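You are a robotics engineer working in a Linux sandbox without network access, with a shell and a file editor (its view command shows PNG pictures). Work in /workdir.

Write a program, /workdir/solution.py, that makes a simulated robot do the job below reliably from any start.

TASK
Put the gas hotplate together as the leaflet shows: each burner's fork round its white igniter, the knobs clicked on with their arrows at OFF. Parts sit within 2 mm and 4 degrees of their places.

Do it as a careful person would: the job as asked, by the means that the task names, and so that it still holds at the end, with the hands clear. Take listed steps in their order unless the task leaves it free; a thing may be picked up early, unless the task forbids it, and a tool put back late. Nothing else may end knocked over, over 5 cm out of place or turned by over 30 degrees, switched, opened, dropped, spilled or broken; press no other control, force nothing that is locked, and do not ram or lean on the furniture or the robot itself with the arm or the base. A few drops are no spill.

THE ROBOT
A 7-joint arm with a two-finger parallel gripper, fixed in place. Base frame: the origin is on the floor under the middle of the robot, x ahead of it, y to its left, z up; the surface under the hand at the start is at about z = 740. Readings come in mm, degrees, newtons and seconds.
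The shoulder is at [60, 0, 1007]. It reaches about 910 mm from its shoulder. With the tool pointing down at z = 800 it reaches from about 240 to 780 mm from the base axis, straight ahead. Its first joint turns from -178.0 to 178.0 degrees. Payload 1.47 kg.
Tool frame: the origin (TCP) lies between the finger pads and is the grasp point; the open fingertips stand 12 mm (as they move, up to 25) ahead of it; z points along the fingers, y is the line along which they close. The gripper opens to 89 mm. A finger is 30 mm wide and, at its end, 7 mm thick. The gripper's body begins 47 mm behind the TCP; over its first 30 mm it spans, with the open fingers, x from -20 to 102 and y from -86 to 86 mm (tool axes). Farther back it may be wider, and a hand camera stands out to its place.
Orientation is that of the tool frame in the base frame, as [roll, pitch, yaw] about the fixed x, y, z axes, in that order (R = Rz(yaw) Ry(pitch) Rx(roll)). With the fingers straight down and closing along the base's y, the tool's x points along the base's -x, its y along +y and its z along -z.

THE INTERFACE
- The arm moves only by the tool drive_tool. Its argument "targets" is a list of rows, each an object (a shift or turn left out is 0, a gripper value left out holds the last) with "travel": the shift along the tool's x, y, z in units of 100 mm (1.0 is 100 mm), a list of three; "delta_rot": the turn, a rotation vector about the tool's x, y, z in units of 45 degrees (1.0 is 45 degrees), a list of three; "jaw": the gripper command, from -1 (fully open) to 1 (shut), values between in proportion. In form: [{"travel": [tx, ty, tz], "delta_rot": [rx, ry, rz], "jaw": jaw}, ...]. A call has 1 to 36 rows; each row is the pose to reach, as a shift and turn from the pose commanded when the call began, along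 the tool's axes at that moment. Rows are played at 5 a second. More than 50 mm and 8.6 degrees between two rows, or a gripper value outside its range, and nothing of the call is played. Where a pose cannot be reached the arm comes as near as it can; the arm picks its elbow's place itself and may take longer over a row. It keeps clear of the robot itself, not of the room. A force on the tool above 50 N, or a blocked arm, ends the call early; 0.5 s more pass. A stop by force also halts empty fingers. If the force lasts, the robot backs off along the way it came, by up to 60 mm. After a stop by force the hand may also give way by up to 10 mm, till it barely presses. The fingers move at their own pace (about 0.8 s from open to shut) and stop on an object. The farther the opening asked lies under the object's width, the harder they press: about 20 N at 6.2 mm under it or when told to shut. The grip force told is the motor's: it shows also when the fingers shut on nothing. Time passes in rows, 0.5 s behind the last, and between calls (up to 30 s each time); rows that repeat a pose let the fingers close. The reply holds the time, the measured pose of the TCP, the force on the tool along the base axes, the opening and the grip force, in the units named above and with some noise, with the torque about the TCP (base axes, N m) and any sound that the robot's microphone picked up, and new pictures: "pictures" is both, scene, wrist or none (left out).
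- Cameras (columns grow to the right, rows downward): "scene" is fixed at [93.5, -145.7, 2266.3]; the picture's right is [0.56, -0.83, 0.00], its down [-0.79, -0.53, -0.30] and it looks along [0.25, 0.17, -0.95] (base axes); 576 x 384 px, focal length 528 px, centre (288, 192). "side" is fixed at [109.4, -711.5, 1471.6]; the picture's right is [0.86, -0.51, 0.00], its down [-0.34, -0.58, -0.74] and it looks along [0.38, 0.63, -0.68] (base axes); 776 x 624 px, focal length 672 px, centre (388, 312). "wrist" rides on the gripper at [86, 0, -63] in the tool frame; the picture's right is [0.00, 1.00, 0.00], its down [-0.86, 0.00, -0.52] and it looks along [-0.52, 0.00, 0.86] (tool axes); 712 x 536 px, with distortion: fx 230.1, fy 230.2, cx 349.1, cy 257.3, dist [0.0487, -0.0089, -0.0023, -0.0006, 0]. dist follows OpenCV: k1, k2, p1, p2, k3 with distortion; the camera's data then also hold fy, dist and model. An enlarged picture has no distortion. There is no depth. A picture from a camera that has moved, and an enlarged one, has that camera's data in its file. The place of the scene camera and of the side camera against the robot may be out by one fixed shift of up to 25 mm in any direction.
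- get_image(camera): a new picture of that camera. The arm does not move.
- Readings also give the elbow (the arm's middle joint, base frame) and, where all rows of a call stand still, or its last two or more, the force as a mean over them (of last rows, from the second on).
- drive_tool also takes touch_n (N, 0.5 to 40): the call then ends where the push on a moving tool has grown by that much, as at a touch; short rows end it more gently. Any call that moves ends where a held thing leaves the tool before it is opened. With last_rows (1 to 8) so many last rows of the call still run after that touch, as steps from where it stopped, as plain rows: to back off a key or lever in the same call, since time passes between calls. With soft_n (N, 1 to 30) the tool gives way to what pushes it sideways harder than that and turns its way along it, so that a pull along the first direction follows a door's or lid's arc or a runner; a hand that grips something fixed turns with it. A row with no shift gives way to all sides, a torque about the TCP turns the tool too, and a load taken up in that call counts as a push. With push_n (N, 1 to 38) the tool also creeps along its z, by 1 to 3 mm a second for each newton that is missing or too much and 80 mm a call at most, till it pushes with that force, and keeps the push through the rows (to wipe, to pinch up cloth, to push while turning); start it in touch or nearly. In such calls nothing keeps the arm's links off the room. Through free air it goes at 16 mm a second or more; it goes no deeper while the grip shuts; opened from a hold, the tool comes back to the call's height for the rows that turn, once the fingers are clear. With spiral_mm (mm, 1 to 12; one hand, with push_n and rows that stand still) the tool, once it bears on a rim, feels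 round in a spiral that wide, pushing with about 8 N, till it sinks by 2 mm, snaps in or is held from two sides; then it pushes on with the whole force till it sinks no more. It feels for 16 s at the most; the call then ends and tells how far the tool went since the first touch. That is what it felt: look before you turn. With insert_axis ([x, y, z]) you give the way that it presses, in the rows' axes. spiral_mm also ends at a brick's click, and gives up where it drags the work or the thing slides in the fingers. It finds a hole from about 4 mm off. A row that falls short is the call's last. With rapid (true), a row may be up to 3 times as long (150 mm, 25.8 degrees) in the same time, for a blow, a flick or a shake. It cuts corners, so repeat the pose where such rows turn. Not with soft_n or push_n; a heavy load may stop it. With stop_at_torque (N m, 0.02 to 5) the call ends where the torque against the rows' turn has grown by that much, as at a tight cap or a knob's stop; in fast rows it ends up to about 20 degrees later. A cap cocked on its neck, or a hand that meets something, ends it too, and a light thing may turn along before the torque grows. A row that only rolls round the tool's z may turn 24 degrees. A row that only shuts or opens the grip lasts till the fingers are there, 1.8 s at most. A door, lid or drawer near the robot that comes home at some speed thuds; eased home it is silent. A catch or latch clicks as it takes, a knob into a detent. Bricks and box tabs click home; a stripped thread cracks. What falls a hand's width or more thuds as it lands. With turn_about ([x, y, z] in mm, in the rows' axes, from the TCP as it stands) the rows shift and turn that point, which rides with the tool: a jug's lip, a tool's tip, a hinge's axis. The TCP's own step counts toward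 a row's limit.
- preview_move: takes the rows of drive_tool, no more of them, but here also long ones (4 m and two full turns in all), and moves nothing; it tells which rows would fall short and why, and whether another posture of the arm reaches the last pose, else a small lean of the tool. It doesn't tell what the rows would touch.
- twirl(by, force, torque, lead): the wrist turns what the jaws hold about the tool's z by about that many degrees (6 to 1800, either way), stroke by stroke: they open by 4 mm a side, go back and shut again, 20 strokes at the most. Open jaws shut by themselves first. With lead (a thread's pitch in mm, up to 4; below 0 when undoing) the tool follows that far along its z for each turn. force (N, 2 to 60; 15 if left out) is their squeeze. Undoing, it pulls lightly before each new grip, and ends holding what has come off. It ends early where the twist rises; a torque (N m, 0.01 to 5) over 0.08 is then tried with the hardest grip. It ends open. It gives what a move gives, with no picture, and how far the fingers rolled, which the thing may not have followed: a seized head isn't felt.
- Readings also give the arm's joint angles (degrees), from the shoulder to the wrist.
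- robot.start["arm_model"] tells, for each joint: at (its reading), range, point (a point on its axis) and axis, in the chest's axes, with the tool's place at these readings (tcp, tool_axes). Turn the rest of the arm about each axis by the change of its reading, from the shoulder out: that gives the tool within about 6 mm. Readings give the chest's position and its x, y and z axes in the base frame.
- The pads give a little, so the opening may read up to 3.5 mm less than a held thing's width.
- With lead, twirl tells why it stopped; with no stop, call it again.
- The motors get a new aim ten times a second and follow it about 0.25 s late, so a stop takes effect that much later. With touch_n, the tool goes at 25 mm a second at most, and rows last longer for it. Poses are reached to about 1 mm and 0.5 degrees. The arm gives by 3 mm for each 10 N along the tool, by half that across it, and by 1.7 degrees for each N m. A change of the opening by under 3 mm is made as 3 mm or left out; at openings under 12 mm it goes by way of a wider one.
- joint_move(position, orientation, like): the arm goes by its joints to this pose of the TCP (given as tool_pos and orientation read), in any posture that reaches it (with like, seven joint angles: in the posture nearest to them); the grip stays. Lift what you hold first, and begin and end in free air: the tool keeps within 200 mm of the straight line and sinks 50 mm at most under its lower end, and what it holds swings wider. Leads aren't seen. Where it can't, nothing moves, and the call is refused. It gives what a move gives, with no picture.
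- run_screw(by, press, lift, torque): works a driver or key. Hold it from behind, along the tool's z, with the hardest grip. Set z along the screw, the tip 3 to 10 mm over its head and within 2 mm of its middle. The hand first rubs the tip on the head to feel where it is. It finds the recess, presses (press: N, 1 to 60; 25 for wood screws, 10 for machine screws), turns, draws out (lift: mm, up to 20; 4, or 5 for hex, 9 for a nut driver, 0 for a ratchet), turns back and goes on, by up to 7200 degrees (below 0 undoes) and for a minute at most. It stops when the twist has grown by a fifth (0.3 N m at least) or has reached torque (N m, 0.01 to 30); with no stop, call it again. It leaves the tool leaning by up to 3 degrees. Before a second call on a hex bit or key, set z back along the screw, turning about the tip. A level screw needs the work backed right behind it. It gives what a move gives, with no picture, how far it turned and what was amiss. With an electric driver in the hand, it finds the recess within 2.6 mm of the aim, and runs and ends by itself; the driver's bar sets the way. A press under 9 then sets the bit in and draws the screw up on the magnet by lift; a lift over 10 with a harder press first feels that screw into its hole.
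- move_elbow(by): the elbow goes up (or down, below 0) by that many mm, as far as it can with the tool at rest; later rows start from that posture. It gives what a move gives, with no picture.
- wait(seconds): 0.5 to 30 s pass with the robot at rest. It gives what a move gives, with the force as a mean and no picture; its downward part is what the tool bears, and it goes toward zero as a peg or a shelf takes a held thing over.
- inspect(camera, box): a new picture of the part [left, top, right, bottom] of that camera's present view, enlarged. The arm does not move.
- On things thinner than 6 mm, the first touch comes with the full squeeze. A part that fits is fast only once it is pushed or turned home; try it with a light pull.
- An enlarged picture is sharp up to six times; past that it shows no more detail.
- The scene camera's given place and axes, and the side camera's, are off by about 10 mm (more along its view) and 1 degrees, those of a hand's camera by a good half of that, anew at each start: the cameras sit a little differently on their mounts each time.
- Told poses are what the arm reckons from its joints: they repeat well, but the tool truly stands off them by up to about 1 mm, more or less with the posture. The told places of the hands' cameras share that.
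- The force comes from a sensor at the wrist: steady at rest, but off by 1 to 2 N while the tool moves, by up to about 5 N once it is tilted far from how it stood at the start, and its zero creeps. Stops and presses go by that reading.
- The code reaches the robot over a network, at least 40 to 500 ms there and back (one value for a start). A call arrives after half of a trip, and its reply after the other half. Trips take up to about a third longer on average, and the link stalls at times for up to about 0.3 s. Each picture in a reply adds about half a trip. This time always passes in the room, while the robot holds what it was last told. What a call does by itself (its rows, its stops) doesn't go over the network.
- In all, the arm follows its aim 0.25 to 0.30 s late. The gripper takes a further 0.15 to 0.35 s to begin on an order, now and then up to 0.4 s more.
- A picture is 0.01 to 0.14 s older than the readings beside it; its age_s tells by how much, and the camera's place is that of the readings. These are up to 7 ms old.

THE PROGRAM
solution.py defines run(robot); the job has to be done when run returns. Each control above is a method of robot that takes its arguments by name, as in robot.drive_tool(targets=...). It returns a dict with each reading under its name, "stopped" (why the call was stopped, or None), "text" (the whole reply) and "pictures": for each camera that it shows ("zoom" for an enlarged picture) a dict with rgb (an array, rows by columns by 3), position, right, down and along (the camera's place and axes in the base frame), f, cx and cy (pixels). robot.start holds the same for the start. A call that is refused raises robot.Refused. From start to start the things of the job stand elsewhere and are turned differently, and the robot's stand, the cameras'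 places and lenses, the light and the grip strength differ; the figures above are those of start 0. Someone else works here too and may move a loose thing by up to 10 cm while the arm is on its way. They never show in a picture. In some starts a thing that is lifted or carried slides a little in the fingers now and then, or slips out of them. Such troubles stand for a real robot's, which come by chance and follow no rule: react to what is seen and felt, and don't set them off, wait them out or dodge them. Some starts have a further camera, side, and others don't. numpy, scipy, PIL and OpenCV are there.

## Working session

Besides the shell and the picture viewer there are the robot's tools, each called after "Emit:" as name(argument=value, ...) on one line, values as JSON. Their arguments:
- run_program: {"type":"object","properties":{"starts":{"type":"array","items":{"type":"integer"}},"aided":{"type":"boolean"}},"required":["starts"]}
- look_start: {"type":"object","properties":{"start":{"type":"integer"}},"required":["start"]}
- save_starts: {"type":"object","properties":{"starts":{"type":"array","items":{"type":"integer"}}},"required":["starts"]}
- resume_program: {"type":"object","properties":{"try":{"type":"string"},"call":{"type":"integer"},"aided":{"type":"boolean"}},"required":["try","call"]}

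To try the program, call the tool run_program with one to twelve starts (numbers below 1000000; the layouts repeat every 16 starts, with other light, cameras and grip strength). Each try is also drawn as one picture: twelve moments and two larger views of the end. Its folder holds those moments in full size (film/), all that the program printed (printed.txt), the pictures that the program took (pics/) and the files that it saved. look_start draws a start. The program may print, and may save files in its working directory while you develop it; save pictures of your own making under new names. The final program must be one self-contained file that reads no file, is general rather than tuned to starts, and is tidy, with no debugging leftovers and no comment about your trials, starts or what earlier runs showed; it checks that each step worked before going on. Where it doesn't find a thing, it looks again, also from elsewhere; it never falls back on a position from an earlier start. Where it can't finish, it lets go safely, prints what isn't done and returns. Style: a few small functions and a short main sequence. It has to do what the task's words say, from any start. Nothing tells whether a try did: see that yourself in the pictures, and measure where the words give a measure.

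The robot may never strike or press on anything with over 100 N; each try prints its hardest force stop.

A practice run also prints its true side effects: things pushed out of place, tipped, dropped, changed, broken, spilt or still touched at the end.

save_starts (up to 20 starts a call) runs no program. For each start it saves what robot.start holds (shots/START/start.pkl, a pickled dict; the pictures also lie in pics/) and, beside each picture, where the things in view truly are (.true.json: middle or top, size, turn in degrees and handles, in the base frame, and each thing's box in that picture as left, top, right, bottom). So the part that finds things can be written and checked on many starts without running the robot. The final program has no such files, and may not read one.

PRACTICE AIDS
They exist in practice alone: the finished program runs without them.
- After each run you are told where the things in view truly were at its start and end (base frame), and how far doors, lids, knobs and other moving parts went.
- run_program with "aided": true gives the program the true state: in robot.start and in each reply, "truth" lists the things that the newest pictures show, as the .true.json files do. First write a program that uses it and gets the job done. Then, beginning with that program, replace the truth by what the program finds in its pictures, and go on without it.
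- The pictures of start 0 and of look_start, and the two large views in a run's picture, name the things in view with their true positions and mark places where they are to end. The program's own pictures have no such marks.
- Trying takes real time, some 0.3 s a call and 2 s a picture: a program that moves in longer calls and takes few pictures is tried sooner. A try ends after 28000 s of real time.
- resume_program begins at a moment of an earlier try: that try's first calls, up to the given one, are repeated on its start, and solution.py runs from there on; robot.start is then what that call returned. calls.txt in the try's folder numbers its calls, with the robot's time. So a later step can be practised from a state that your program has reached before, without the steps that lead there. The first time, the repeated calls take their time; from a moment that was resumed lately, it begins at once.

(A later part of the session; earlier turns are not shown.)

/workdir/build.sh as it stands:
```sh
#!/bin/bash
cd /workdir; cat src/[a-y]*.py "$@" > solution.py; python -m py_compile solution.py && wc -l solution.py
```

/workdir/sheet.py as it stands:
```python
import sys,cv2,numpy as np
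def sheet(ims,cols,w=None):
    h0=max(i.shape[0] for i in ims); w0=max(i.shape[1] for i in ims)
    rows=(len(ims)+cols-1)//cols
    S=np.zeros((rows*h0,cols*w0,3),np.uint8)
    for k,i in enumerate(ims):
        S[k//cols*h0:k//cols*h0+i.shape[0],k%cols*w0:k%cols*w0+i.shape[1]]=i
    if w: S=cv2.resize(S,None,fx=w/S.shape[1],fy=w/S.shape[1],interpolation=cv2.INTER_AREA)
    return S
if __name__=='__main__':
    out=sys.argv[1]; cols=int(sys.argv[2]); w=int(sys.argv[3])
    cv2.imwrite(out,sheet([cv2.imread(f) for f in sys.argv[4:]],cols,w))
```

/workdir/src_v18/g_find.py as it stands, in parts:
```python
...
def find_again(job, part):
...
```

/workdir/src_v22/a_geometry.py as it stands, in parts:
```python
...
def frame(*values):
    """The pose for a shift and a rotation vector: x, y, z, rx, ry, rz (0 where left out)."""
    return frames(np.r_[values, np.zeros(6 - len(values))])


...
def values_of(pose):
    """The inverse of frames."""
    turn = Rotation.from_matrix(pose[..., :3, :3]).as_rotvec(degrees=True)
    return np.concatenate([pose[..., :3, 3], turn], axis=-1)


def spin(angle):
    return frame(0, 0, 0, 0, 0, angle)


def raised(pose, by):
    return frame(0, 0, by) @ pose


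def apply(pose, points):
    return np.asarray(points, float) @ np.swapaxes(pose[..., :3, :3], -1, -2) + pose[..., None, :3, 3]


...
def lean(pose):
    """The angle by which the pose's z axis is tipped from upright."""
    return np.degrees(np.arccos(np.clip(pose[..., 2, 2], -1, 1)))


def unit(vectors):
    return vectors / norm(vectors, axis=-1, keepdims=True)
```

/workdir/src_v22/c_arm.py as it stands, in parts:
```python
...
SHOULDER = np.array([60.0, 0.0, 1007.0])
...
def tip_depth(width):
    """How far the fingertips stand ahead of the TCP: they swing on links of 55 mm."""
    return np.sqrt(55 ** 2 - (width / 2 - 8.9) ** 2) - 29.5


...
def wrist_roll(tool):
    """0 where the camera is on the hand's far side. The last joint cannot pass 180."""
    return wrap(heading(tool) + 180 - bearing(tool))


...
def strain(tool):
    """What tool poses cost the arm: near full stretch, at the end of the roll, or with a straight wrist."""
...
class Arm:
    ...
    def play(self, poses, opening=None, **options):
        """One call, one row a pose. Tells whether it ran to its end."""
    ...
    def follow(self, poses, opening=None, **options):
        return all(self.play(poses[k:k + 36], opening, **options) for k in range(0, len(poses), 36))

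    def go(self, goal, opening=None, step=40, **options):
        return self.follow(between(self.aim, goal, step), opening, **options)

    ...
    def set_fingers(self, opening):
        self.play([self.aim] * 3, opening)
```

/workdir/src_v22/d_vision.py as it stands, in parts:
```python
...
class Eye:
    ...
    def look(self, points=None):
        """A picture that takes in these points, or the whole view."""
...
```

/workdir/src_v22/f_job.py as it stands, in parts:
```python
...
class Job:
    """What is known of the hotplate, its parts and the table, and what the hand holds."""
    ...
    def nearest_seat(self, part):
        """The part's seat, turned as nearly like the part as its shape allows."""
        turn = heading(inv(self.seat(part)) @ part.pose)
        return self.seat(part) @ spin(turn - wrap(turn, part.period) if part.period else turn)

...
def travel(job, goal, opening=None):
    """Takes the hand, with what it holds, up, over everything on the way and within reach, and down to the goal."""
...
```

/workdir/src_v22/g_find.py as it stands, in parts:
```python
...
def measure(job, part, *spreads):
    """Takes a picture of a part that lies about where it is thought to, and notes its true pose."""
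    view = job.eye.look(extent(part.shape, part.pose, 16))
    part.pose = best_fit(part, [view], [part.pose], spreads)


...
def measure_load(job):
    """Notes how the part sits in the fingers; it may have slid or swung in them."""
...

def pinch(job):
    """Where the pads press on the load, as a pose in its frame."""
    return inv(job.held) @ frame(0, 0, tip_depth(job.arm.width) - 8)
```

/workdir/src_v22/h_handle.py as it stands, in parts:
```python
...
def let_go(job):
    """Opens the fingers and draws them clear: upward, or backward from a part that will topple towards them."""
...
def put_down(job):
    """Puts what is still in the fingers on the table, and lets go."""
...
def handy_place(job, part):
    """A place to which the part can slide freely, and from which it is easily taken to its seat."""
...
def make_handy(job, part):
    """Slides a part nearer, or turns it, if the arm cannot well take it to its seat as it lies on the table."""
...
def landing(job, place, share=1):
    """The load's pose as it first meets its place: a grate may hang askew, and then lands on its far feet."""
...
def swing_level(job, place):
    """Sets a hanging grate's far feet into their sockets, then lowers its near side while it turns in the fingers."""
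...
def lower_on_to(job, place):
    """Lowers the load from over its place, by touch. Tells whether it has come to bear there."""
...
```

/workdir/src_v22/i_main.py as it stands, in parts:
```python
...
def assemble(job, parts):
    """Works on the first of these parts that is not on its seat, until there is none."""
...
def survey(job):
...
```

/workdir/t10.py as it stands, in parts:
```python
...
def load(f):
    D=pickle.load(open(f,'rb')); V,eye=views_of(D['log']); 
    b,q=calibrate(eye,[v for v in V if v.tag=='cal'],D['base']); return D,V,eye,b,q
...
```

```bash
cd /workdir; awk '/^== large grate/{f=1} f{print}' runs/025_start215/log.txt | sed -e 's/ J \[[^]]*\]//' -e 's/  */ /g' -e "s/'//g" | grep -v "review\|travel .* 89 ok" | cut -c1-170 | sed -n '12,50p'; ls runs/025_start215/film | head -30
```

```text
 plan tilt 0 roll 28 -> -26 cost 3 {lifted: True}
 . travel 10 17 ok [572.9, 423.3, 876.6] e [ 0.3 -0.5 -0.6] F [-0.7, -0.6, -0.2] w 16.8 G 0.1 t 695.3
 fit measure #117 q0.86 s3 d[-0.2 -0.2 -0.7 0. -0. -0. ] ERR [-0.2 1.3 0.4] tilt 0/0 yaw -0.3 [588.8 462.1 740.6]
 . pick_up 2 None ok [572.7, 423.6, 840.2] e [-0.1 0. -0.3] F [-1.0, -0.7, -0.1] w 16.8 G 0.2 t 697.3
 . pick_up 8 {touch_n: 5} None ok [572.5, 423.5, 816.6] e [-0.3 -0.1 0.1] F [-0.9, -0.7, 0.0] w 16.8 G 0.1 t 699.7
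 . pick_up 3 0 ok [572.6, 423.4, 816.7] e [-0.2 -0.1 0.2] F [-0.3, -1.1, 0.0] w 6.8 G 22.1 t 701.7
 . lift_clear 5 None ok [573.0, 423.6, 862.4] e [0.3 0.1 0.8] F [-1.4, -1.1, -4.3] w 6.8 G 21.8 t 703.4
 fit measure_load #118 q0.88 s4 d[ 1.1 -0.2 -1. 0.1 -20.7 0.2] ERR [0.2 0.9 0.9] tilt 21/21 yaw -0.6 [580.5 441.8 776.3]
 . lift_clear 5 None ok [572.5, 423.8, 906.0] e [-0.3 0.3 -0.8] F [-1.0, -0.6, -6.7] w 6.8 G 22.1 t 708.4
 fit measure_load #119 q0.79 s4 d[ 0.5 -0. -7. 0.2 6.8 0. ] ERR [-0.5 1. -0.3] tilt 58/58 yaw 0.2 [564.4 404.5 826.8]
 . lift_clear 5 None ok [572.6, 423.9, 950.5] e [-0.1 0.3 -1.1] F [-0.9, -0.6, -6.5] w 6.8 G 21.5 t 713.4
 fit measure_load #120 q0.83 s4 d[ 0.1 0.1 -0.1 -0. -21.9 0. ] ERR [-0.2 1.2 0.3] tilt 58/58 yaw 0.1 [564.6 404.7 871.5]
 . travel 14 None ok [540.2, 180.1, 999.5] e [0.8 0.1 0.3] F [-0.9, -0.8, -6.3] w 6.8 G 22.0 t 720.2
 fit measure_load #121 q0.85 s4 d[-0.1 -0.1 0.6 -0.5 1.4 -0. ] ERR [ 0.1 1. -0.1] tilt 57/57 yaw 0.3 [520.8 179.7 919.4]
 . carry_to 3 {touch_n: 8} None ok [536.5, 179.6, 985.0] e [ 0.2 -0.1 0. ] F [-0.5, -0.7, -6.7] w 6.8 G 21.7 t 724.9
 . swing_level 11 {touch_n: 3} None NO [537.0, 179.9, 967.8] e [1. 0.2 2.9] F [-0.6, -0.8, -6.5] w 6.8 G 22.2 @ 11 TOUCH t 728.0
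 . swing_level 16 {touch_n: 18} None NO [433.2, 180.4, 879.5] e [ 1. 0.7 11.1] F [-4.4, -0.4, -0.9] w 6.8 G 21.6 @ 16 TOUCH t 735.2
 . carry_to 8 {touch_n: 4} None NO [433.0, 180.1, 879.7] e [ 2. 0.4 15.3] F [-2.5, 1.2, -3.8] w 6.8 G 22.1 @ 2 TOUCH t 736.4
 . carry_to 2 {push_n: 6, spiral_mm: 3} None NO [432.2, 180.4, 879.0] e [-0.8 0.3 -0.7] F [0.7, 1.6, -4.2] w 7.2 G 22.1 @ 2: it sank and bears again, or is held from two 
 . lift_clear 5 None ok [432.2, 179.7, 924.2] e [ 0. -0.7 0.2] F [-0.4, -0.3, -6.6] w 6.8 G 21.7 t 751.0
 fit measure_load #122 q0.82 s6 d[ 7. 0. 15.8 0.9 11.5 -0.2] ERR [0.5 0.4 0.1] tilt 14/14 yaw -0.4 [461.3 179. 830.3]
 . lift_clear 5 None ok [432.9, 179.5, 969.3] e [ 0.7 -0.7 0.2] F [-0.9, -0.9, -6.9] w 6.8 G 22.3 t 756.0
 fit measure_load #123 q0.83 s4 d[ 0.1 0. 0.4 -0.5 -2.1 -0. ] ERR [ 0.7 -0.1 0.5] tilt 16/16 yaw -0.3 [459.3 178.2 874. ]
 . travel 8 None ok [450.3, 179.4, 1006.6] e [-0.5 -0.6 -0.2] F [-0.8, -1.0, -6.7] w 6.8 G 21.7 t 761.5
 fit measure_load #124 q0.87 s4 d[ 1.4 -0. 1.1 0.1 12.4 -0. ] ERR [0.9 0. 1. ] tilt 26/26 yaw 0.4 [464.3 179.1 906.5]
 . carry_to 10 {touch_n: 8} None NO [464.5, 179.4, 977.4] e [-4.3 -0.6 14.4] F [-1.0, -0.8, -5.9] w 6.8 G 21.9 @ 10 TOUCH t 767.2
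 . lift_clear 5 None ok [463.2, 179.1, 1022.1] e [-1.3 -0.3 -0.3] F [-0.2, -1.1, -8.3] w 6.8 G 21.6 t 769.0
 fit measure_load #125 q0.78 s4 d[ 3.1 0. 3.5 -0.1 -3.4 0.1] ERR [ 0.2 0.9 -0.1] tilt 51/51 yaw 0.4 [441.9 179.1 919.6]
 . lift_clear 5 None ok [463.7, 179.5, 1067.8] e [-0.5 0.2 0.5] F [-0.8, -0.6, -6.7] w 6.8 G 21.8 t 774.1
 fit measure_load #126 q0.81 s4 d[ 0.3 0.1 1.1 0.1 -4.2 0. ] ERR [0.2 0.4 0.3] tilt 55/55 yaw 0.4 [436.4 179.7 966. ]
 . travel 9 None ok [541.9, 180.5, 1019.1] e [-0.2 0.5 0.1] F [-0.6, -0.7, -6.6] w 6.8 G 22.2 t 779.9
 fit measure_load #127 q0.87 s4 d[ 0.1 -0. 0.4 0.1 -1.4 -0. ] ERR [-0.1 0.5 0.2] tilt 57/57 yaw -0.1 [512.6 180.6 917.7]
 . carry_to 3 {touch_n: 8} None ok [545.1, 180.4, 1005.8] e [-1. 0.4 -0.3] F [-0.6, -0.7, -6.4] w 6.8 G 21.9 t 784.5
 . swing_level 10 {touch_n: 3} None NO [545.1, 180.9, 987.2] e [-1. 0.9 1.1] F [-0.7, -0.2, -5.5] w 6.8 G 22.2 @ 10 TOUCH t 787.7
 . swing_level 16 {touch_n: 18} None ok [422.4, 179.3, 891.2] e [ 2.6 -0.7 2.8] F [3.4, 0.0, -1.0] w 6.8 G 21.5 t 795.3
 . carry_to 3 {touch_n: 4} None NO [421.6, 180.6, 887.7] e [1.8 0.6 3.3] F [4.4, 1.9, -6.8] w 6.8 G 21.6 @ 3 TOUCH t 796.8
 down [ 2.3 0.4 -0.4 -0.1 -0.3 -0. ]
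 . let_go 3 14 ok [421.6, 180.6, 887.7] e [0. 0. 0.] F [-0.6, -0.7, -0.4] w 13.7 G 0.1 t 799.5
 . let_go 8 None ok [420.6, 178.2, 948.5] e [-1. -2.4 0.8] F [-0.6, -0.8, -0.3] w 13.7 G 0.1 t 801.9
00_0s.png
01_45s.png
02_78s.png
03_130s.png
04_199s.png
05_284s.png
06_362s.png
07_504s.png
08_695s.png
09_909s.png
10_1017s.png
11_1149s.png
```

```bash
cd /workdir; cat > dbg/spread.py <<'E'

np.set_printoptions(precision=1,suppress=True,linewidth=200)
def run(robot):
    job=Job(robot); arm=job.arm
    survey(job)
    def say(tag,name):
        arm.play([arm.aim]*2,pictures="wrist"); r=arm.reply
        print(tag,r['tool_pos'],'F',r['ft_force'],'T',r['torque'],'w',r['width'],'G',r['gripper_force'],r['stopped'],[(t['centre'],t['tilt'],t['yaw']) for t in r['truth'] if t['name']==name])
    for part,z in ((job.parts[11],53),(job.parts[10],53)):
        opts=[spin(t)@frame(0,0,z)@frame(0,0,0,180)@frame(0,0,0,0,tilt)@frame(0,0,-tip_depth(50)) for t in (0,90,180,270) for tilt in (0,)]
        costs=[strain(part.pose@g)+0.03*abs(wrist_roll(part.pose@g)) for g in opts]
        print(part.name,np.array(costs))
        grip=opts[int(np.argmin(costs))]
        if min(costs)>50:
            make_handy(job,part)
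            costs=[strain(part.pose@g)+0.03*abs(wrist_roll(part.pose@g)) for g in opts]
            grip=opts[int(np.argmin(costs))]
        travel(job,raised(part.pose@grip,60),30)
        measure(job,part,(3,3,0.5,0,0,3),(12,12,0.5,0,0,9))
        print(arm.go(part.pose@grip,step=3,touch_n=5))
        say('down',part.name)
        arm.set_fingers(64); print(arm.reply['text'][:600])
        say('spread',part.name)
        job.eye.look()
        for k in range(2):
            print(arm.go(raised(arm.aim,45),step=10),arm.reply['stopped']); say('lift',part.name)
        job.eye.look()
        p0=arm.aim
        for d in ((-100,0,40),(0,0,40),(0,-60,0),(0,0,0)):
            print(arm.go(frame(*d)@p0,step=28),arm.reply['stopped']); say('move',part.name)
        print(arm.go(p0@spin(40)),arm.reply['stopped']); say('turn',part.name)
        print(arm.go(p0),arm.reply['stopped']); say('turn',part.name)
        robot.wait(seconds=10); say('wait',part.name)
        arm.go(raised(p0,-95),step=3,touch_n=4); say('set',part.name)
        arm.set_fingers(30); arm.go(raised(arm.aim,60),step=12); say('free',part.name)
E
./build.sh dbg/spread.py
```

```text
1545 solution.py
```

Emit:
run_program(starts=[215], aided=true)

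```text
start 215: the program ran to its end; ended at 212 s after 93 calls; force stops 0; side effects: none; picture: runs/026_start215/film.png
truly, at the start (base frame, mm): hotplate base middle [445.0, 70.0, 789.0], turned -90.0 degrees; large drip ring middle [387.0, 418.0, 747.0], turned -88.0 degrees; large burner body middle [719.0, 216.0, 756.0], turned -72.0 degrees; large flame ring middle [715.0, 71.0, 748.0], turned -176.0 degrees; black ring cap middle [745.0, -53.0, 747.0], turned -86.0 degrees; inner flame crown middle [323.0, 631.0, 750.0], turned 63.0 degrees; inner burner disc middle [437.0, 578.0, 747.0], turned -140.0 degrees; large grate middle [679.0, 541.0, 774.0], turned 68.0 degrees; small drip ring middle [360.0, -275.0, 747.0], turned -1.0 degrees; small burner body middle [712.0, -168.0, 755.0], turned 96.0 degrees; small flame ring middle [856.0, -231.0, 748.0], turned -48.0 degrees; small burner disc middle [720.0, -312.0, 747.0], turned 151.0 degrees; small grate middle [562.0, -332.0, 774.0], turned -84.0 degrees; red gas knob middle [436.0, -524.0, 754.0], turned 40.0 degrees; red gas knob middle [351.0, -467.0, 754.0], turned 25.0 degrees; red gas knob middle [498.0, -508.0, 754.0], turned -31.0 degrees
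truly, at the end (base frame, mm): hotplate base middle [445.0, 70.0, 789.0], turned -90.0 degrees; large drip ring middle [387.0, 418.0, 747.0], turned -88.0 degrees; large burner body middle [719.0, 216.0, 756.0], turned -72.0 degrees; large flame ring middle [715.0, 71.0, 748.0], turned -176.0 degrees; black ring cap middle [745.0, -53.0, 747.0], turned -86.0 degrees; inner flame crown middle [323.0, 631.0, 750.0], turned 63.0 degrees; inner burner disc middle [437.0, 578.0, 747.0], turned -140.0 degrees; large grate middle [621.0, 436.0, 774.0], turned 68.0 degrees; small drip ring middle [360.0, -275.0, 747.0], turned -1.0 degrees; small burner body middle [712.0, -168.0, 755.0], turned 96.0 degrees; small flame ring middle [856.0, -231.0, 748.0], turned -48.0 degrees; small burner disc middle [720.0, -312.0, 747.0], turned 151.0 degrees; small grate middle [560.0, -331.0, 774.0], turned -85.0 degrees; red gas knob middle [436.0, -524.0, 754.0], turned 40.0 degrees; red gas knob middle [351.0, -467.0, 754.0], turned 25.0 degrees; red gas knob middle [498.0, -508.0, 754.0], turned -31.0 degrees
.2, -0.1, 0.2] T [0.03, 0.03, -0.01] w 64.4 G 0.1 None [([560.0, -331.0, 774.0], 0, -85.0)]
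set [564.2, -330.9, 828.1] F [-0.2, -0.1, 0.4] T [0.03, -0.02, 0.0] w 64.4 G 0.1 None [([560.0, -331.0, 774.0], 0, -85.0)]
free [564.4, -330.9, 887.7] F [0.1, -0.2, -0.1] T [0.05, 0.01, 0.0] w 29.6 G 0.0 None [([560.0, -331.0, 774.0], 0, -85.0)]
large grate [2310.8 2313.5 2354.2 2311.9]
True
down [621.9, 437.4, 816.3] F [-0.2, -0.5, 0.3] T [0.09, -0.02, 0.0] w 29.6 G 0.1 None [([622.0, 437.0, 774.0], 0, 68.0)]
time: 162.3
tool_pos: [621.8, 438.0, 820.0]
orientation: [179.9, 0.0, 67.9]
ft_force: [-1.6, -0.8, 3.8]
mean force: [-0.52, -0.32, 1.27]
torque: [0.05, -0.03, 0.0]
width: 65.7
gripper_force: 0.0
joint angles: [33.1, 64.3, 12.4, 42.6, -11.6, 74.0, -26.1]
elbow: [294.0, 166.0, 1088.0]
joints allow a turn about the tool's z of: [210.0, -150.0]
chest position: [-0.1, -0.1, 1007.1]
chest axes: [[1.0, 0.0, 0.0001], [0.0, 1.0, 0.0001], [-0.0001, -0.0001, 1.0]]
spread [621.8, 438.0, 820.0] F [-1.5, -0.6, 3.7] T [0.04, 0.0, -0.02] w 65.7 G 0.1 None [([622.0, 436.0, 774.0], 0, 68.0)]
True None
lift [621.9, 436.9, 861.8] F [-0.2, 0.0, 0.0] T [0.0, -0.02, 0.0] w 63.6 G 0.0 None [([621.0, 436.0, 774.0], 0, 68.0)]
False None
lift [620.9, 436.3, 888.6] F [-0.2, -0.3, -0.2] T [0.06, -0.03, -0.01] w 63.6 G 0.2 None [([621.0, 436.0, 774.0], 0, 68.0)]
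True None
move [520.4, 436.3, 928.0] F [-0.2, 0.1, 0.1] T [0.0, -0.04, 0.0] w 63.6 G 0.0 None [([621.0, 436.0, 774.0], 0, 68.0)]
False None
move [610.6, 434.9, 928.4] F [-0.3, 0.0, -0.1] T [0.0, -0.04, 0.0] w 63.6 G 0.0 None [([621.0, 436.0, 774.0], 0, 68.0)]
True None
move [621.1, 376.6, 888.4] F [-0.2, 0.0, 0.0] T [0.01, -0.02, 0.0] w 63.6 G 0.1 None [([621.0, 436.0, 774.0], 0, 68.0)]
True None
move [620.9, 436.6, 888.2] F [-0.3, -0.2, 0.2] T [0.03, -0.05, 0.0] w 63.6 G 0.0 None [([621.0, 436.0, 774.0], 0, 68.0)]
True None
turn [620.9, 436.8, 888.3] F [-0.1, -0.1, 0.1] T [0.03, -0.01, 0.0] w 63.6 G 0.1 None [([621.0, 436.0, 774.0], 0, 68.0)]
True None
turn [620.9, 436.3, 888.7] F [-0.4, -0.3, -0.3] T [0.04, -0.06, 0.01] w 63.6 G 0.1 None [([621.0, 436.0, 774.0], 0, 68.0)]
wait [620.9, 436.3, 888.7] F [-0.5, -0.2, 0.0] T [0.03, -0.07, 0.01] w 63.6 G 0.1 None [([621.0, 436.0, 774.0], 0, 68.0)]
set [621.0, 436.3, 828.7] F [-0.4, -0.2, 0.4] T [0.05, -0.07, 0.0] w 64.0 G 0.1 None [([621.0, 436.0, 774.0], 0, 68.0)]
free [620.9, 436.7, 889.1] F [-0.5, -0.2, -0.2] T [0.05, -0.08, 0.0] w 30.0 G 0.0 None [([621.0, 436.0, 774.0], 0, 68.0)]
```

```bash
cd /workdir; head -30 runs/026_start215/printed.txt | cut -c1-220; ls runs/026_start215/pics | tail -40 | head -50
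```

```text
small grate [ 1.1  4.1 19.6  1.6]
True
down [564.0, -331.3, 816.5] F [0.0, -0.1, 0.3] T [0.04, 0.0, 0.01] w 29.6 G 0.0 None [([562.0, -332.0, 774.0], 0, -84.0)]
time: 74.9
tool_pos: [564.7, -331.5, 819.4]
orientation: [-180.0, -0.1, 5.5]
ft_force: [-0.7, 0.6, 3.7]
mean force: [-0.32, 0.2, 1.21]
torque: [0.09, 0.02, 0.01]
width: 66.0
gripper_force: 0.0
joint angles: [-23.9, 35.4, -11.5, 93.3, 8.5, 52.0, -44.1]
elbow: [249.0, -95.0, 1216.0]
joints allow a turn about the tool's z of: [240.0, -160.0]
chest position: [-0.1, -0.0, 1007.1]
chest axes: [[1.0, 0.0, 0.0001], [0.0, 1.0, -0.0001], [-0.0001, 0.0001, 1.0]]
spread [564.7, -331.5, 819.4] F [-0.8, 0.7, 3.6] T [0.07, 0.0, 0.01] w 66.0 G 0.1 None [([562.0, -332.0, 774.0], 0, -85.0)]
True None
lift [563.7, -330.8, 861.7] F [0.0, -0.2, 0.0] T [0.04, 0.0, 0.0] w 64.4 G 0.2 None [([560.0, -331.0, 774.0], 0, -85.0)]
True None
lift [564.0, -331.3, 906.1] F [0.1, 0.1, -0.1] T [0.0, 0.0, -0.01] w 64.4 G 0.0 None [([560.0, -331.0, 774.0], 0, -85.0)]
True None
move [463.9, -331.2, 946.3] F [0.1, -0.1, -0.1] T [0.04, 0.01, 0.0] w 64.4 G 0.1 None [([560.0, -331.0, 774.0], 0, -85.0)]
True None
move [563.7, -331.1, 946.7] F [0.1, -0.2, 0.2] T [0.04, 0.01, 0.01] w 64.4 G 0.0 None [([560.0, -331.0, 774.0], 0, -85.0)]
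True None
move [563.8, -391.1, 906.8] F [0.1, 0.0, 0.0] T [0.0, 0.01, 0.0] w 64.4 G 0.1 None [([560.0, -331.0, 774.0], 0, -85.0)]
True None
move [563.6, -331.4, 906.9] F [0.1, 0.1, -0.2] T [0.0, 0.01, 0.0] w 64.4 G 0.1 None [([560.0, -331.0, 774.0], 0, -85.0)]
True None
065_wrist.json
065_wrist.png
068_wrist.json
068_wrist.png
072_zoom.json
072_zoom.png
080_zoom.json
080_zoom.png
083_zoom.json
083_zoom.png
085_wrist.json
085_wrist.png
088_wrist.json
088_wrist.png
089_zoom.json
089_zoom.png
091_wrist.json
091_wrist.png
093_wrist.json
093_wrist.png
094_zoom.json
094_zoom.png
097_wrist.json
097_wrist.png
099_wrist.json
099_wrist.png
101_wrist.json
101_wrist.png
103_wrist.json
103_wrist.png
106_wrist.json
106_wrist.png
108_wrist.json
108_wrist.png
111_wrist.json
111_wrist.png
113_wrist.json
113_wrist.png
117_wrist.json
117_wrist.png
```

```bash
cd /workdir; cat dbg/grate.py; grep -l -i "grate" runs/00*/printed.txt runs/01*/printed.txt | head -20; for v in 15 17 19; do grep -A1 '"large grate"' src_v$v/b_parts.py; done
```

```text
def _run(robot):
    job=Job(robot); arm=job.arm
    views=look_over_table(job); measure_hotplate(job,views); find_parts(job,views)
    p=job.parts[10]; _J[:]=[job,p.name]
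    def tilt():
        job.eye.look(extent(p.shape,p.pose,30)); t=[t for t in robot.last['truth'] if t['name']==p.name][0]
        return t['tilt'],arm.width,arm.reply['gripper_force'],arm.reply['ft_force'][2]
    for kind,r,z,t in [(0,38,50,0),(0,42,50,0),(0,46,50,0),(0,56,50,0),(0,62,50,0),(0,52,52,0),(0,56,47,0),(0,40,55,0),(0,44,50,10),(0,35,50,0)]:
        w=7 if kind==0 else 52
        g=min((spin(a)@frame(r,0,z,0,0,180)@frame(0,0,0,180)@frame(0,0,0,0,t)@frame(0,0,-tip_depth(w)) for a in range(0,360,90)),key=lambda g:abs(wrist_roll(p.pose@g)))
        travel(job,raised(p.pose@g,60),19 if kind==0 else 40); measure(job,p,(6,6,.3,0,0,3)); tool=p.pose@g
        ok=arm.go(raised(tool,22),step=20) and arm.go(tool,step=3,touch_n=5)
        arm.set_fingers(0 if kind==0 else 70); a=tilt()
        arm.follow(between(arm.aim,raised(tool,70),10)+[raised(tool,70)]*3); b=tilt()
        arm.follow([raised(tool,h) for h in (95,120,120,95,70,70)]+[frame(-d)@raised(tool,70) for d in (28,56,56,28,0,0,0,0,0,0,0,0)]); c=tilt()
        print(kind,r,z,t,ok,a,b,c)
        arm.go(raised(tool,1),step=4); arm.set_fingers(16 if kind==0 else 42); arm.go(raised(tool,60),step=12)
        measure(job,p,(12,12,.3,0,0,3))
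runs/011_start17/printed.txt
runs/016_start22/printed.txt
runs/016_start23/printed.txt
runs/016_start24/printed.txt
runs/017_start100/printed.txt
        Part("large grate", grate(97), "black", (94, 100), 29, (42, 0, 50.5), 7, (*LARGE, 0), 16, 90),
        Part("small grate", grate(78), "black", (75, 81), 29, (43, 0, 52.5), 7, (*SMALL, 0), 16, 90),
        Part("large grate", grate(97), "black", (94, 100), 29, (42, 0, 50.5), 7, (*LARGE, 0), 16, 90),
        Part("small grate", grate(78), "black", (75, 81), 29, (43, 0, 52.5), 7, (*SMALL, 0), 16, 90),
        Part("large grate", grate(97), "black", (94, 100), 29,
             (42, 0, 50.5), 7, (42, 0, 59, 7), (*LARGE, 0), 16, 90),
```

```bash
cd /workdir; cat dev.py | head -40; cat > t44.py <<'E'
import sys,pickle
from dev import *
np.set_printoptions(precision=1,suppress=True,linewidth=200)
for run in sys.argv[1:]:
    L=pickle.load(open(f'runs/{run}/log.pkl','rb')); print(run)
    for n,l in enumerate(L):
        if l['tag']=='measure_load' and 'grate' in l['part'] and 'chosen' in l:
            held=inv(l['tool'])@l['chosen']['pose']
            pin=inv(held)@frame(0,0,tip_depth(6.8)-8)
            side=np.round(unit(pin[:2,3]))
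            pts=apply(held,[np.r_[side*r,62.1] for r in (32,44,57)])
            pts[:,2]=tip_depth(6.8)-pts[:,2]
            print(n,l['part'],'lean %.0f'%lean(l['chosen']['pose']),'bar (x, from tip):',pts[:,[0,2]].ravel(),'pinch',norm(pin[:2,3]).round(1),pin[2,3].round(1))
E
python3 t44.py 025_start215 025_start221 025_start235 025_start234
```

```text
import glob,json,pickle,cv2,numpy as np,types,sys
from sheet import sheet
S=types.ModuleType('S'); sys.modules['S']=S
exec(''.join(open(f).read() for f in sorted(glob.glob('/workdir/src/[a-y]*.py'))),S.__dict__)
globals().update({k:v for k,v in S.__dict__.items() if not k.startswith('__')})
class FakeArm: width=88.7
class FakeEye:
    def __init__(s,told,mount=None): s.told_mount=told; s.mount=told if mount is None else mount; s.arm=FakeArm()
def eye_of(start):
    a=FakeArm(); S.Arm.note(a,start); return FakeEye(inv(a.pose)@told_pose(start['pictures']['wrist']))
def overlay(v,shape,pose,im=None,col=(0,255,0),gamma=1):
    if im is None: im=np.ascontiguousarray((255*(v.rgb[...,::-1]/255)**gamma).astype(np.uint8))
    P,n,f=v.edges(shape,pose); ok=v.shows(P)&f
    for u in v.pixels(P)[ok]: cv2.circle(im,(int(round(u[0]*16)),int(round(u[1]*16))),18,col,-1,cv2.LINE_AA,4)
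    return im
def txt(im,t,y=22):
    cv2.putText(im,t,(4,y),0,.7,(0,0,0),4); cv2.putText(im,t,(4,y),0,.7,(0,255,255),1); return im
np.set_printoptions(precision=2,suppress=True,linewidth=170)
PARTS={p.name:p for p in leaflet_parts()}
class LazyView(View):
    @property
    def rgb(s):
        if s.key not in _cache:
            if len(_cache)>16: _cache.pop(next(iter(_cache)))
            _cache[s.key]=cv2.imdecode(s.log['jpg'],1).astype(np.float32)
        return _cache[s.key]
_cache={}
import functools
@functools.lru_cache(2)
def load_run(d):
    L=pickle.load(open(glob.glob(f'/workdir/runs/{d}*/log.pkl')[0],'rb')); out=[]
    eye=FakeEye(L[0]['told'],L[-1]['mount'])
    for k,l in enumerate(L):
        v=LazyView.__new__(LazyView); v.key=(d,k); v.focal=l['focal']; v.centre=l['centre']; v.tool=l['tool']; v.width=l['width']; v.eye=eye
        v.table_colour=l.get('table_colour',np.array([70.,95,130])); v.log=l; v.tag=l['tag']; v.part=PARTS.get(l['part']); v.base=l['base']; v.fits=l['fits']; v.n=k; v.fit=l.get('chosen') or (max(l['fits'],key=lambda f:f['q']) if l['fits'] else None); out.append(v)
    return out
def show(V,ids,cols=4,w=2000,gamma=.8,out='v/a.png'):
    ims=[]
    for k in ids:
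        v=V[k]; im=np.ascontiguousarray((255*(v.rgb[...,::-1]/255)**gamma).astype(np.uint8))
025_start215
118 large grate lean 21 bar (x, from tip): [ 11.8   8.6   0.6  12.8 -11.5  17.5] pinch 42.8 57.4
119 large grate lean 58 bar (x, from tip): [15.   6.   8.7 16.2  1.8 27.3] pinch 41.6 50.4
120 large grate lean 58 bar (x, from tip): [15.1  6.2  8.7 16.4  1.8 27.4] pinch 41.5 50.3
121 large grate lean 57 bar (x, from tip): [15.   5.9  8.4 16.   1.3 26.8] pinch 42.0 50.7
122 large grate lean 14 bar (x, from tip): [ 13.   -0.7   1.4   2.2 -11.2   5.4] pinch 46.7 67.4
123 large grate lean 16 bar (x, from tip): [ 12.8  -1.6   1.3   1.8 -11.2   5.4] pinch 47.0 67.7
124 large grate lean 26 bar (x, from tip): [ 11.9  -5.1   1.1   0.1 -10.6   5.8] pinch 48.4 68.7
125 large grate lean 51 bar (x, from tip): [  6.7 -13.3  -0.8  -4.   -9.    6.2] pinch 52.8 70.3
126 large grate lean 55 bar (x, from tip): [  5.4 -14.9  -1.4  -5.   -8.8   5.7] pinch 53.9 70.6
127 large grate lean 57 bar (x, from tip): [  4.9 -15.4  -1.6  -5.3  -8.7   5.6] pinch 54.3 70.7
135 small grate lean 1 bar (x, from tip): [-11.5   8.8   0.5   8.9  13.5   9. ] pinch 43.5 61.2
136 small grate lean 66 bar (x, from tip): [-12.4   8.3  -7.5  19.3  -2.3  31.2] pinch 36.7 50.6
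137 small grate lean 46 bar (x, from tip): [-9.5 10.  -1.  18.5  8.2 27.7] pinch 37.3 54.0
138 small grate lean 47 bar (x, from tip): [-9.5  9.2 -1.1 17.9  7.9 27.2] pinch 37.7 54.4
139 small grate lean 23 bar (x, from tip): [-9.1  5.8  2.  10.1 14.1 14.8] pinch 41.3 60.9
140 small grate lean 38 bar (x, from tip): [-9.4  4.   0.3 11.1 10.8 18.9] pinch 41.9 59.8
141 small grate lean 39 bar (x, from tip): [-9.9  4.6 -0.4 11.9  9.8 19.9] pinch 42.0 58.7
142 small grate lean 40 bar (x, from tip): [-8.7  5.6  0.8 13.  11.  21. ] pinch 40.3 58.7
025_start221
74 large grate lean 13 bar (x, from tip): [ 11.    9.1  -0.8  11.7 -13.5  14.4] pinch 42.5 58.7
75 large grate lean 18 bar (x, from tip): [ 11.4   8.8   0.   12.5 -12.4  16.4] pinch 42.7 57.8
76 large grate lean 48 bar (x, from tip): [13.7  7.2  5.7 16.1 -3.  25.8] pinch 41.8 52.4
77 large grate lean 49 bar (x, from tip): [13.8  7.2  5.9 16.2 -2.7 26. ] pinch 41.7 52.2
78 large grate lean 53 bar (x, from tip): [14.   1.7  6.7 11.1 -1.3 21.4] pinch 45.6 54.9
79 large grate lean 19 bar (x, from tip): [ 13.5   1.2   2.1   5.  -10.2   9.2] pinch 46.9 64.3
80 large grate lean 20 bar (x, from tip): [ 13.3   0.4   2.    4.6 -10.2   9.1] pinch 47.1 64.6
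81 large grate lean 25 bar (x, from tip): [12.9 -1.2  2.   3.9 -9.8  9.4] pinch 47.6 65.0
104 large grate lean 14 bar (x, from tip): [ 10.8   9.2  -0.8  12.1 -13.5  15.2] pinch 42.2 58.3
105 large grate lean 49 bar (x, from tip): [13.6  3.9  5.7 12.9 -2.8 22.7] pinch 44.1 54.5
106 large grate lean 20 bar (x, from tip): [ 12.    3.2   0.8   7.5 -11.3  12.2] pinch 44.9 62.2
107 large grate lean 37 bar (x, from tip): [11.6  0.5  2.2  7.9 -8.  16. ] pinch 45.7 60.8
108 large grate lean 38 bar (x, from tip): [11.4  0.2  2.2  7.8 -7.8 16.2] pinch 45.8 60.8
109 large grate lean 39 bar (x, from tip): [11.4 -0.   2.4  7.8 -7.5 16.3] pinch 45.9 60.7
138 large grate lean 21 bar (x, from tip): [-11.2   8.8   0.   13.1  12.2  17.6] pinch 42.2 57.4
139 large grate lean 22 bar (x, from tip): [-11.4   8.8  -0.3  13.3  11.7  18.2] pinch 42.3 57.1
368 large grate lean 162 bar (x, from tip): [ 5.6 -6.9 13.6  2.1 22.3 11.7] pinch 39.3 48.0
369 large grate lean 160 bar (x, from tip): [ 5.8 -7.5 13.4  1.7 21.7 11.7] pinch 40.3 47.7
475 large grate lean 152 bar (x, from tip): [ 12.1   6.5   0.2   4.9 -12.7   3.2] pinch 43.8 59.0
501 large grate lean 151 bar (x, from tip): [19.7  3.9  7.9  1.5 -4.8 -1. ] pinch 50.5 54.2
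502 large grate lean 130 bar (x, from tip): [20.4 -4.   8.6 -1.6 -4.2  0.9] pinch 54.3 54.3
528 large grate lean 162 bar (x, from tip): [ 2.3 -9.4 10.3 -0.5 19.   9.2] pinch 43.5 48.8
529 large grate lean 159 bar (x, from tip): [ 3.2 -9.7 10.7 -0.4 18.9  9.7] pinch 43.8 48.5
025_start235
63 large grate lean 21 bar (x, from tip): [  8.5   9.7  -2.7   5.4 -14.8   0.8] pinch 40.6 63.6
64 large grate lean 32 bar (x, from tip): [ -0.5  13.  -10.9   7.  -22.2   0.5] pinch 34.0 57.5
65 large grate lean 59 bar (x, from tip): [ -4.9  11.4 -11.5   1.4 -18.7  -9.4] pinch 32.2 56.1
94 large grate lean 6 bar (x, from tip): [-10.8   9.6   1.2  10.8  14.1  12.2] pinch 42.5 59.4
127 large grate lean 1 bar (x, from tip): [-10.7  10.4   1.3  10.6  14.3  10.8] pinch 42.6 59.5
128 large grate lean 3 bar (x, from tip): [-10.8   9.6   1.2  10.3  14.2  11. ] pinch 42.7 59.9
131 small grate lean 1 bar (x, from tip): [-10.7   9.8   1.3   9.8  14.3   9.9] pinch 42.7 60.3
132 small grate lean 1 bar (x, from tip): [-10.7   9.6   1.3   9.6  14.3   9.7] pinch 42.7 60.5
025_start234
68 large grate lean 18 bar (x, from tip): [ 11.4   9.4  -0.   13.  -12.4  16.8] pinch 42.5 57.4
69 large grate lean 18 bar (x, from tip): [ 11.5   9.4  -0.   12.9 -12.4  16.8] pinch 42.5 57.4
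70 large grate lean 18 bar (x, from tip): [ 11.5   9.3   0.   12.9 -12.4  16.8] pinch 42.6 57.4
73 small grate lean 0 bar (x, from tip): [-10.8   9.9   1.2   9.9  14.2  10. ] pinch 42.7 60.2
74 small grate lean 2 bar (x, from tip): [-10.9   9.3   1.1   9.7  14.1  10.2] pinch 42.8 60.4
```

```bash
cd /workdir; cat > dbg/hang.py <<'E'

np.set_printoptions(precision=1,suppress=True,linewidth=200)
def run(robot):
    job=Job(robot); arm=job.arm
    survey(job)
    p=job.parts[10]
    make_handy(job,p)
    place=handy_place(job,p)
    def tilt():
        arm.play([arm.aim]*2,pictures="wrist"); r=arm.reply
        return [t['tilt'] for t in r['truth'] if t['name']==p.name][0]
    for r,z,t in [(42,51.5,0),(42,53,12),(42,54,20),(42,55,0),(42,47,0),(39,51.5,0),(45,51.5,0),(45,53,12),(39,53,12),(42,51.5,0),(42,53,12)]:
        # the fingertip's edge passes through (r, z) and is lower on the inner side by t degrees
        opts=[spin(a)@frame(r,0,z,0,-t)@frame(0,0,0,0,0,s)@frame(0,0,0,180)@frame(0,0,-tip_depth(7)) for a in range(0,360,90) for s in (0,180)]
        g=min(opts,key=lambda g:strain(p.pose@g)+strain(raised(p.pose@g,130))+0.03*abs(wrist_roll(p.pose@g)))
        travel(job,raised(p.pose@g,60),17); measure(job,p,(3,3,.5,0,0,3),(12,12,.5,0,0,9)); tool=p.pose@g
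        ok=arm.go(raised(tool,22),step=20) and arm.go(tool,step=3,touch_n=5)
        arm.set_fingers(0); out=[]
        for h in (45,90,130):
            arm.go(raised(tool,h),step=10); out.append(tilt())
        way=-unit(np.r_[tool[:2,3]-SHOULDER[:2],0])
        arm.follow([frame(*d*way)@raised(tool,130) for d in (28,56,84,84,84,56,28,0,0,0)]); out.append(tilt())
        arm.follow([raised(tool,h) for h in (150,150,150,130,130,130)]); out.append(tilt())
        print(r,z,t,ok,'G',arm.reply['gripper_force'],'w',arm.width,out)
        job.load,job.held=p,inv(tool)@p.pose
        if out[-1]>8 and arm.width>1:
            measure_load(job)
            arm.go(raised(landing(job,p.pose),6)@inv(job.held),step=6)
            swing_level(job,p.pose)
        else: arm.go(raised(tool,1),step=4)
        job.load=None
        arm.set_fingers(16); arm.go(raised(arm.aim,60),step=12)
        try: measure(job,p,(3,3,.5,0,0,3),(12,12,.3,0,0,6),(30,30,.3,0,0,6))
        except Trouble: find_again(job,p)
E
python3 - <<'E'
import re
f='src/g_find.py'; s=open(f).read()
old=s[s.index('def pinch(job):'):]
new='''def pinch(job):
    """Where the load turns between the pads, as a pose in its frame. A grate turns about the end of the bar held."""
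    pose = inv(job.held) @ frame(0, 0, tip_depth(job.arm.width) - 8)
    if job.load.period == 90:
        pose[:3, 3] = *34 * np.round(unit(pose[:2, 3])), 62
    return pose


'''
open(f,'w').write(s.replace(old,new))
E
./build.sh dbg/hang.py
```

```text
1547 solution.py
```

Emit:
run_program(starts=[215,221], aided=true)

```text
start 215: the program crashed; ended at 117 s after 50 calls; force stops 0; side effects: gh big grate is still touched; picture: runs/027_start215/film.png
truly, at the start (base frame, mm): hotplate base middle [445.0, 70.0, 789.0], turned -90.0 degrees; large drip ring middle [387.0, 418.0, 747.0], turned -88.0 degrees; large burner body middle [719.0, 216.0, 756.0], turned -72.0 degrees; large flame ring middle [715.0, 71.0, 748.0], turned -176.0 degrees; black ring cap middle [745.0, -53.0, 747.0], turned -86.0 degrees; inner flame crown middle [323.0, 631.0, 750.0], turned 63.0 degrees; inner burner disc middle [437.0, 578.0, 747.0], turned -140.0 degrees; large grate middle [679.0, 541.0, 774.0], turned 68.0 degrees; small drip ring middle [360.0, -275.0, 747.0], turned -1.0 degrees; small burner body middle [712.0, -168.0, 755.0], turned 96.0 degrees; small flame ring middle [856.0, -231.0, 748.0], turned -48.0 degrees; small burner disc middle [720.0, -312.0, 747.0], turned 151.0 degrees; small grate middle [562.0, -332.0, 774.0], turned -84.0 degrees; red gas knob middle [436.0, -524.0, 754.0], turned 40.0 degrees; red gas knob middle [351.0, -467.0, 754.0], turned 25.0 degrees; red gas knob middle [498.0, -508.0, 754.0], turned -31.0 degrees
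truly, at the end (base frame, mm): hotplate base middle [445.0, 70.0, 789.0], turned -90.0 degrees; large drip ring middle [387.0, 418.0, 747.0], turned -88.0 degrees; large burner body middle [719.0, 216.0, 756.0], turned -72.0 degrees; large flame ring middle [715.0, 71.0, 748.0], turned -176.0 degrees; black ring cap middle [745.0, -53.0, 747.0], turned -86.0 degrees; inner flame crown middle [323.0, 631.0, 750.0], turned 63.0 degrees; inner burner disc middle [437.0, 578.0, 747.0], turned -140.0 degrees; large grate middle [619.0, 434.0, 874.0], turned 68.0 degrees; small drip ring middle [360.0, -275.0, 747.0], turned -1.0 degrees; small burner body middle [712.0, -168.0, 755.0], turned 96.0 degrees; small flame ring middle [856.0, -231.0, 748.0], turned -48.0 degrees; small burner disc middle [720.0, -312.0, 747.0], turned 151.0 degrees; small grate middle [562.0, -332.0, 774.0], turned -84.0 degrees; red gas knob middle [436.0, -524.0, 754.0], turned 40.0 degrees; red gas knob middle [351.0, -467.0, 754.0], turned 25.0 degrees; red gas knob middle [498.0, -508.0, 754.0], turned -31.0 degrees
42 51.5 0 True G 22.6 w 6.8 [21, 54, 54, 54, 54]
Traceback (most recent call last):
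  File "solution.py", line 345, in command
    self.note(control(**arguments))
              ~~~~~~~^^^^^^^^^^^^^
Refused: row 1 steps farther than a row can; nothing moved

The above exception was the direct cause of the following exception:

Traceback (most recent call last):
  File "solution.py", line 1542, in run
    swing_level(job,p.pose)
    ~~~~~~~~~~~^^^^^^^^^^^^
  File "solution.py", line 1352, in swing_level
    arm.follow(tools, touch_n=18)
    ~~~~~~~~~~^^^^^^^^^^^^^^^^^^^
  File "solution.py", line 384, in follow
    return all(self.play(poses[k:k + 36], opening, **options) for k in range(0, len(poses), 36))
  File "solution.py", line 384, in <genexpr>
    return all(self.play(poses[k:k + 36], opening, **options) for k in range(0, len(poses), 36))
               ~~~~~~~~~^^^^^^^^^^^^^^^^^^^^^^^^^^^^^^^^^^^^^
  File "solution.py", line 362, in play
    self.command(self.robot.drive_tool, targets=rows, **options)
    ~~~~~~~~~~~~^^^^^^^^^^^^^^^^^^^^^^^^^^^^^^^^^^^^^^^^^^^^^^^^
  File "solution.py", line 347, in command
    raise Trouble(f"the robot refused a move: {refusal}") from refusal
<run_path>.Trouble: the robot refused a move: row 1 steps farther than a row can; nothing moved

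start 221: the program crashed; ended at 117 s after 50 calls; force stops 0; side effects: gh big grate is still touched; picture: runs/027_start221/film.png
truly, at the start (base frame, mm): hotplate base middle [473.0, 37.0, 789.0], turned -90.0 degrees; large drip ring middle [454.0, 384.0, 747.0], turned -98.0 degrees; large burner body middle [742.0, 205.0, 756.0], turned -53.0 degrees; large flame ring middle [738.0, 67.0, 748.0], turned -91.0 degrees; black ring cap middle [785.0, -59.0, 747.0], turned 75.0 degrees; inner flame crown middle [313.0, 327.0, 750.0], turned 144.0 degrees; inner burner disc middle [485.0, 543.0, 747.0], turned 45.0 degrees; large grate middle [706.0, 505.0, 774.0], turned -74.0 degrees; small drip ring middle [394.0, -338.0, 747.0], turned -91.0 degrees; small burner body middle [748.0, -177.0, 755.0], turned 83.0 degrees; small flame ring middle [767.0, -264.0, 748.0], turned 2.0 degrees; small burner disc middle [807.0, -403.0, 747.0], turned -60.0 degrees; small grate middle [595.0, -370.0, 774.0], turned -106.0 degrees; red gas knob middle [305.0, -516.0, 754.0], turned 64.0 degrees; red gas knob middle [416.0, -478.0, 754.0], turned 83.0 degrees; red gas knob middle [430.0, -565.0, 754.0], turned -167.0 degrees
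truly, at the end (base frame, mm): hotplate base middle [473.0, 37.0, 789.0], turned -90.0 degrees; large drip ring middle [454.0, 384.0, 747.0], turned -98.0 degrees; large burner body middle [742.0, 205.0, 756.0], turned -53.0 degrees; large flame ring middle [738.0, 67.0, 748.0], turned -91.0 degrees; black ring cap middle [785.0, -59.0, 747.0], turned 75.0 degrees; inner flame crown middle [313.0, 327.0, 750.0], turned 144.0 degrees; inner burner disc middle [485.0, 543.0, 747.0], turned 45.0 degrees; large grate middle [629.0, 423.0, 885.0], turned -74.0 degrees; small drip ring middle [394.0, -338.0, 747.0], turned -91.0 degrees; small burner body middle [748.0, -177.0, 755.0], turned 83.0 degrees; small flame ring middle [767.0, -264.0, 748.0], turned 2.0 degrees; small burner disc middle [807.0, -403.0, 747.0], turned -60.0 degrees; small grate middle [595.0, -370.0, 774.0], turned -106.0 degrees; red gas knob middle [305.0, -516.0, 754.0], turned 64.0 degrees; red gas knob middle [416.0, -478.0, 754.0], turned 83.0 degrees; red gas knob middle [430.0, -565.0, 754.0], turned -167.0 degrees
42 51.5 0 True G 23.9 w 6.8 [21, 51, 51, 53, 53]
Traceback (most recent call last):
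  File "solution.py", line 345, in command
    self.note(control(**arguments))
              ~~~~~~~^^^^^^^^^^^^^
Refused: row 1 steps farther than a row can; nothing moved

The above exception was the direct cause of the following exception:

Traceback (most recent call last):
  File "solution.py", line 1542, in run
    swing_level(job,p.pose)
    ~~~~~~~~~~~^^^^^^^^^^^^
  File "solution.py", line 1352, in swing_level
    arm.follow(tools, touch_n=18)
    ~~~~~~~~~~^^^^^^^^^^^^^^^^^^^
  File "solution.py", line 384, in follow
    return all(self.play(poses[k:k + 36], opening, **options) for k in range(0, len(poses), 36))
  File "solution.py", line 384, in <genexpr>
    return all(self.play(poses[k:k + 36], opening, **options) for k in range(0, len(poses), 36))
               ~~~~~~~~~^^^^^^^^^^^^^^^^^^^^^^^^^^^^^^^^^^^^^
  File "solution.py", line 362, in play
    self.command(self.robot.drive_tool, targets=rows, **options)
    ~~~~~~~~~~~~^^^^^^^^^^^^^^^^^^^^^^^^^^^^^^^^^^^^^^^^^^^^^^^^
  File "solution.py", line 347, in command
    raise Trouble(f"the robot refused a move: {refusal}") from refusal
<run_path>.Trouble: the robot refused a move: row 1 steps farther than a row can; nothing moved
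```

```bash
cd /workdir; cat > dbg/hang.py <<'E'

np.set_printoptions(precision=1,suppress=True,linewidth=200)
def run(robot):
    job=Job(robot); arm=job.arm
    survey(job)
    p=job.parts[10]
    assemble(job,[p])
    def tilt():
        arm.play([arm.aim]*2,pictures="wrist"); r=arm.reply
        return [t['tilt'] for t in r['truth'] if t['name']==p.name][0]
    for r,z,t in [(42,53,12),(42,54,20),(42,55,0),(42,47,0),(39,51.5,0),(45,51.5,0),(45,53,12),(39,53,12),(42,51.5,0),(42,53,12)]:
      try:
        # the fingertip's edge passes through (r, z) and is lower on the inner side by t degrees
        opts=[spin(a)@frame(r,0,z,0,-t)@frame(0,0,0,0,0,s)@frame(0,0,0,180)@frame(0,0,-tip_depth(7)) for a in range(0,360,90) for s in (0,180)]
        g=min(opts,key=lambda g:strain(p.pose@g)+strain(raised(p.pose@g,130))+0.03*abs(wrist_roll(p.pose@g)))
        travel(job,raised(p.pose@g,60),17); measure(job,p,(3,3,.5,0,0,3),(12,12,.5,0,0,9)); tool=p.pose@g
        ok=arm.go(raised(tool,22),step=20) and arm.go(tool,step=3,touch_n=5)
        arm.set_fingers(0); out=[]
        for h in (45,90,130):
            arm.go(raised(tool,h),step=10); out.append(tilt())
        way=-unit(np.r_[tool[:2,3]-SHOULDER[:2],0])
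        arm.follow([frame(*d*way)@raised(tool,130) for d in (28,56,84,84,84,56,28,0,0,0)]); out.append(tilt())
        arm.follow([raised(tool,h) for h in (150,150,150,130,130,130)]); out.append(tilt())
        print(r,z,t,ok,'G',arm.reply['gripper_force'],'w',arm.width,out)
        job.load,job.held=p,inv(tool)@p.pose
        place=job.nearest_seat(p)
        measure_load(job)
        arm.go(raised(landing(job,place),40)@inv(job.held),step=10)
        measure_load(job)
        ok=lower_on_to(job,place); est=arm.pose@job.held; F=arm.reply['ft_force']; measure_load(job)
        print('   landed',ok,F,'thought',values_of(inv(place)@est),'seen',values_of(inv(place)@arm.pose@job.held))
        let_go(job)
        measure(job,p,(3,3,.5,0,0,3),(12,12,4,4,4,6))
        print('   rest',values_of(inv(place)@p.pose))
      except Trouble as e:
        print('   !!',e); put_down(job); p.lost,p.done=True,False; p.steps=0; assemble(job,[p])
E
./build.sh dbg/hang.py
```

```text
1549 solution.py
```

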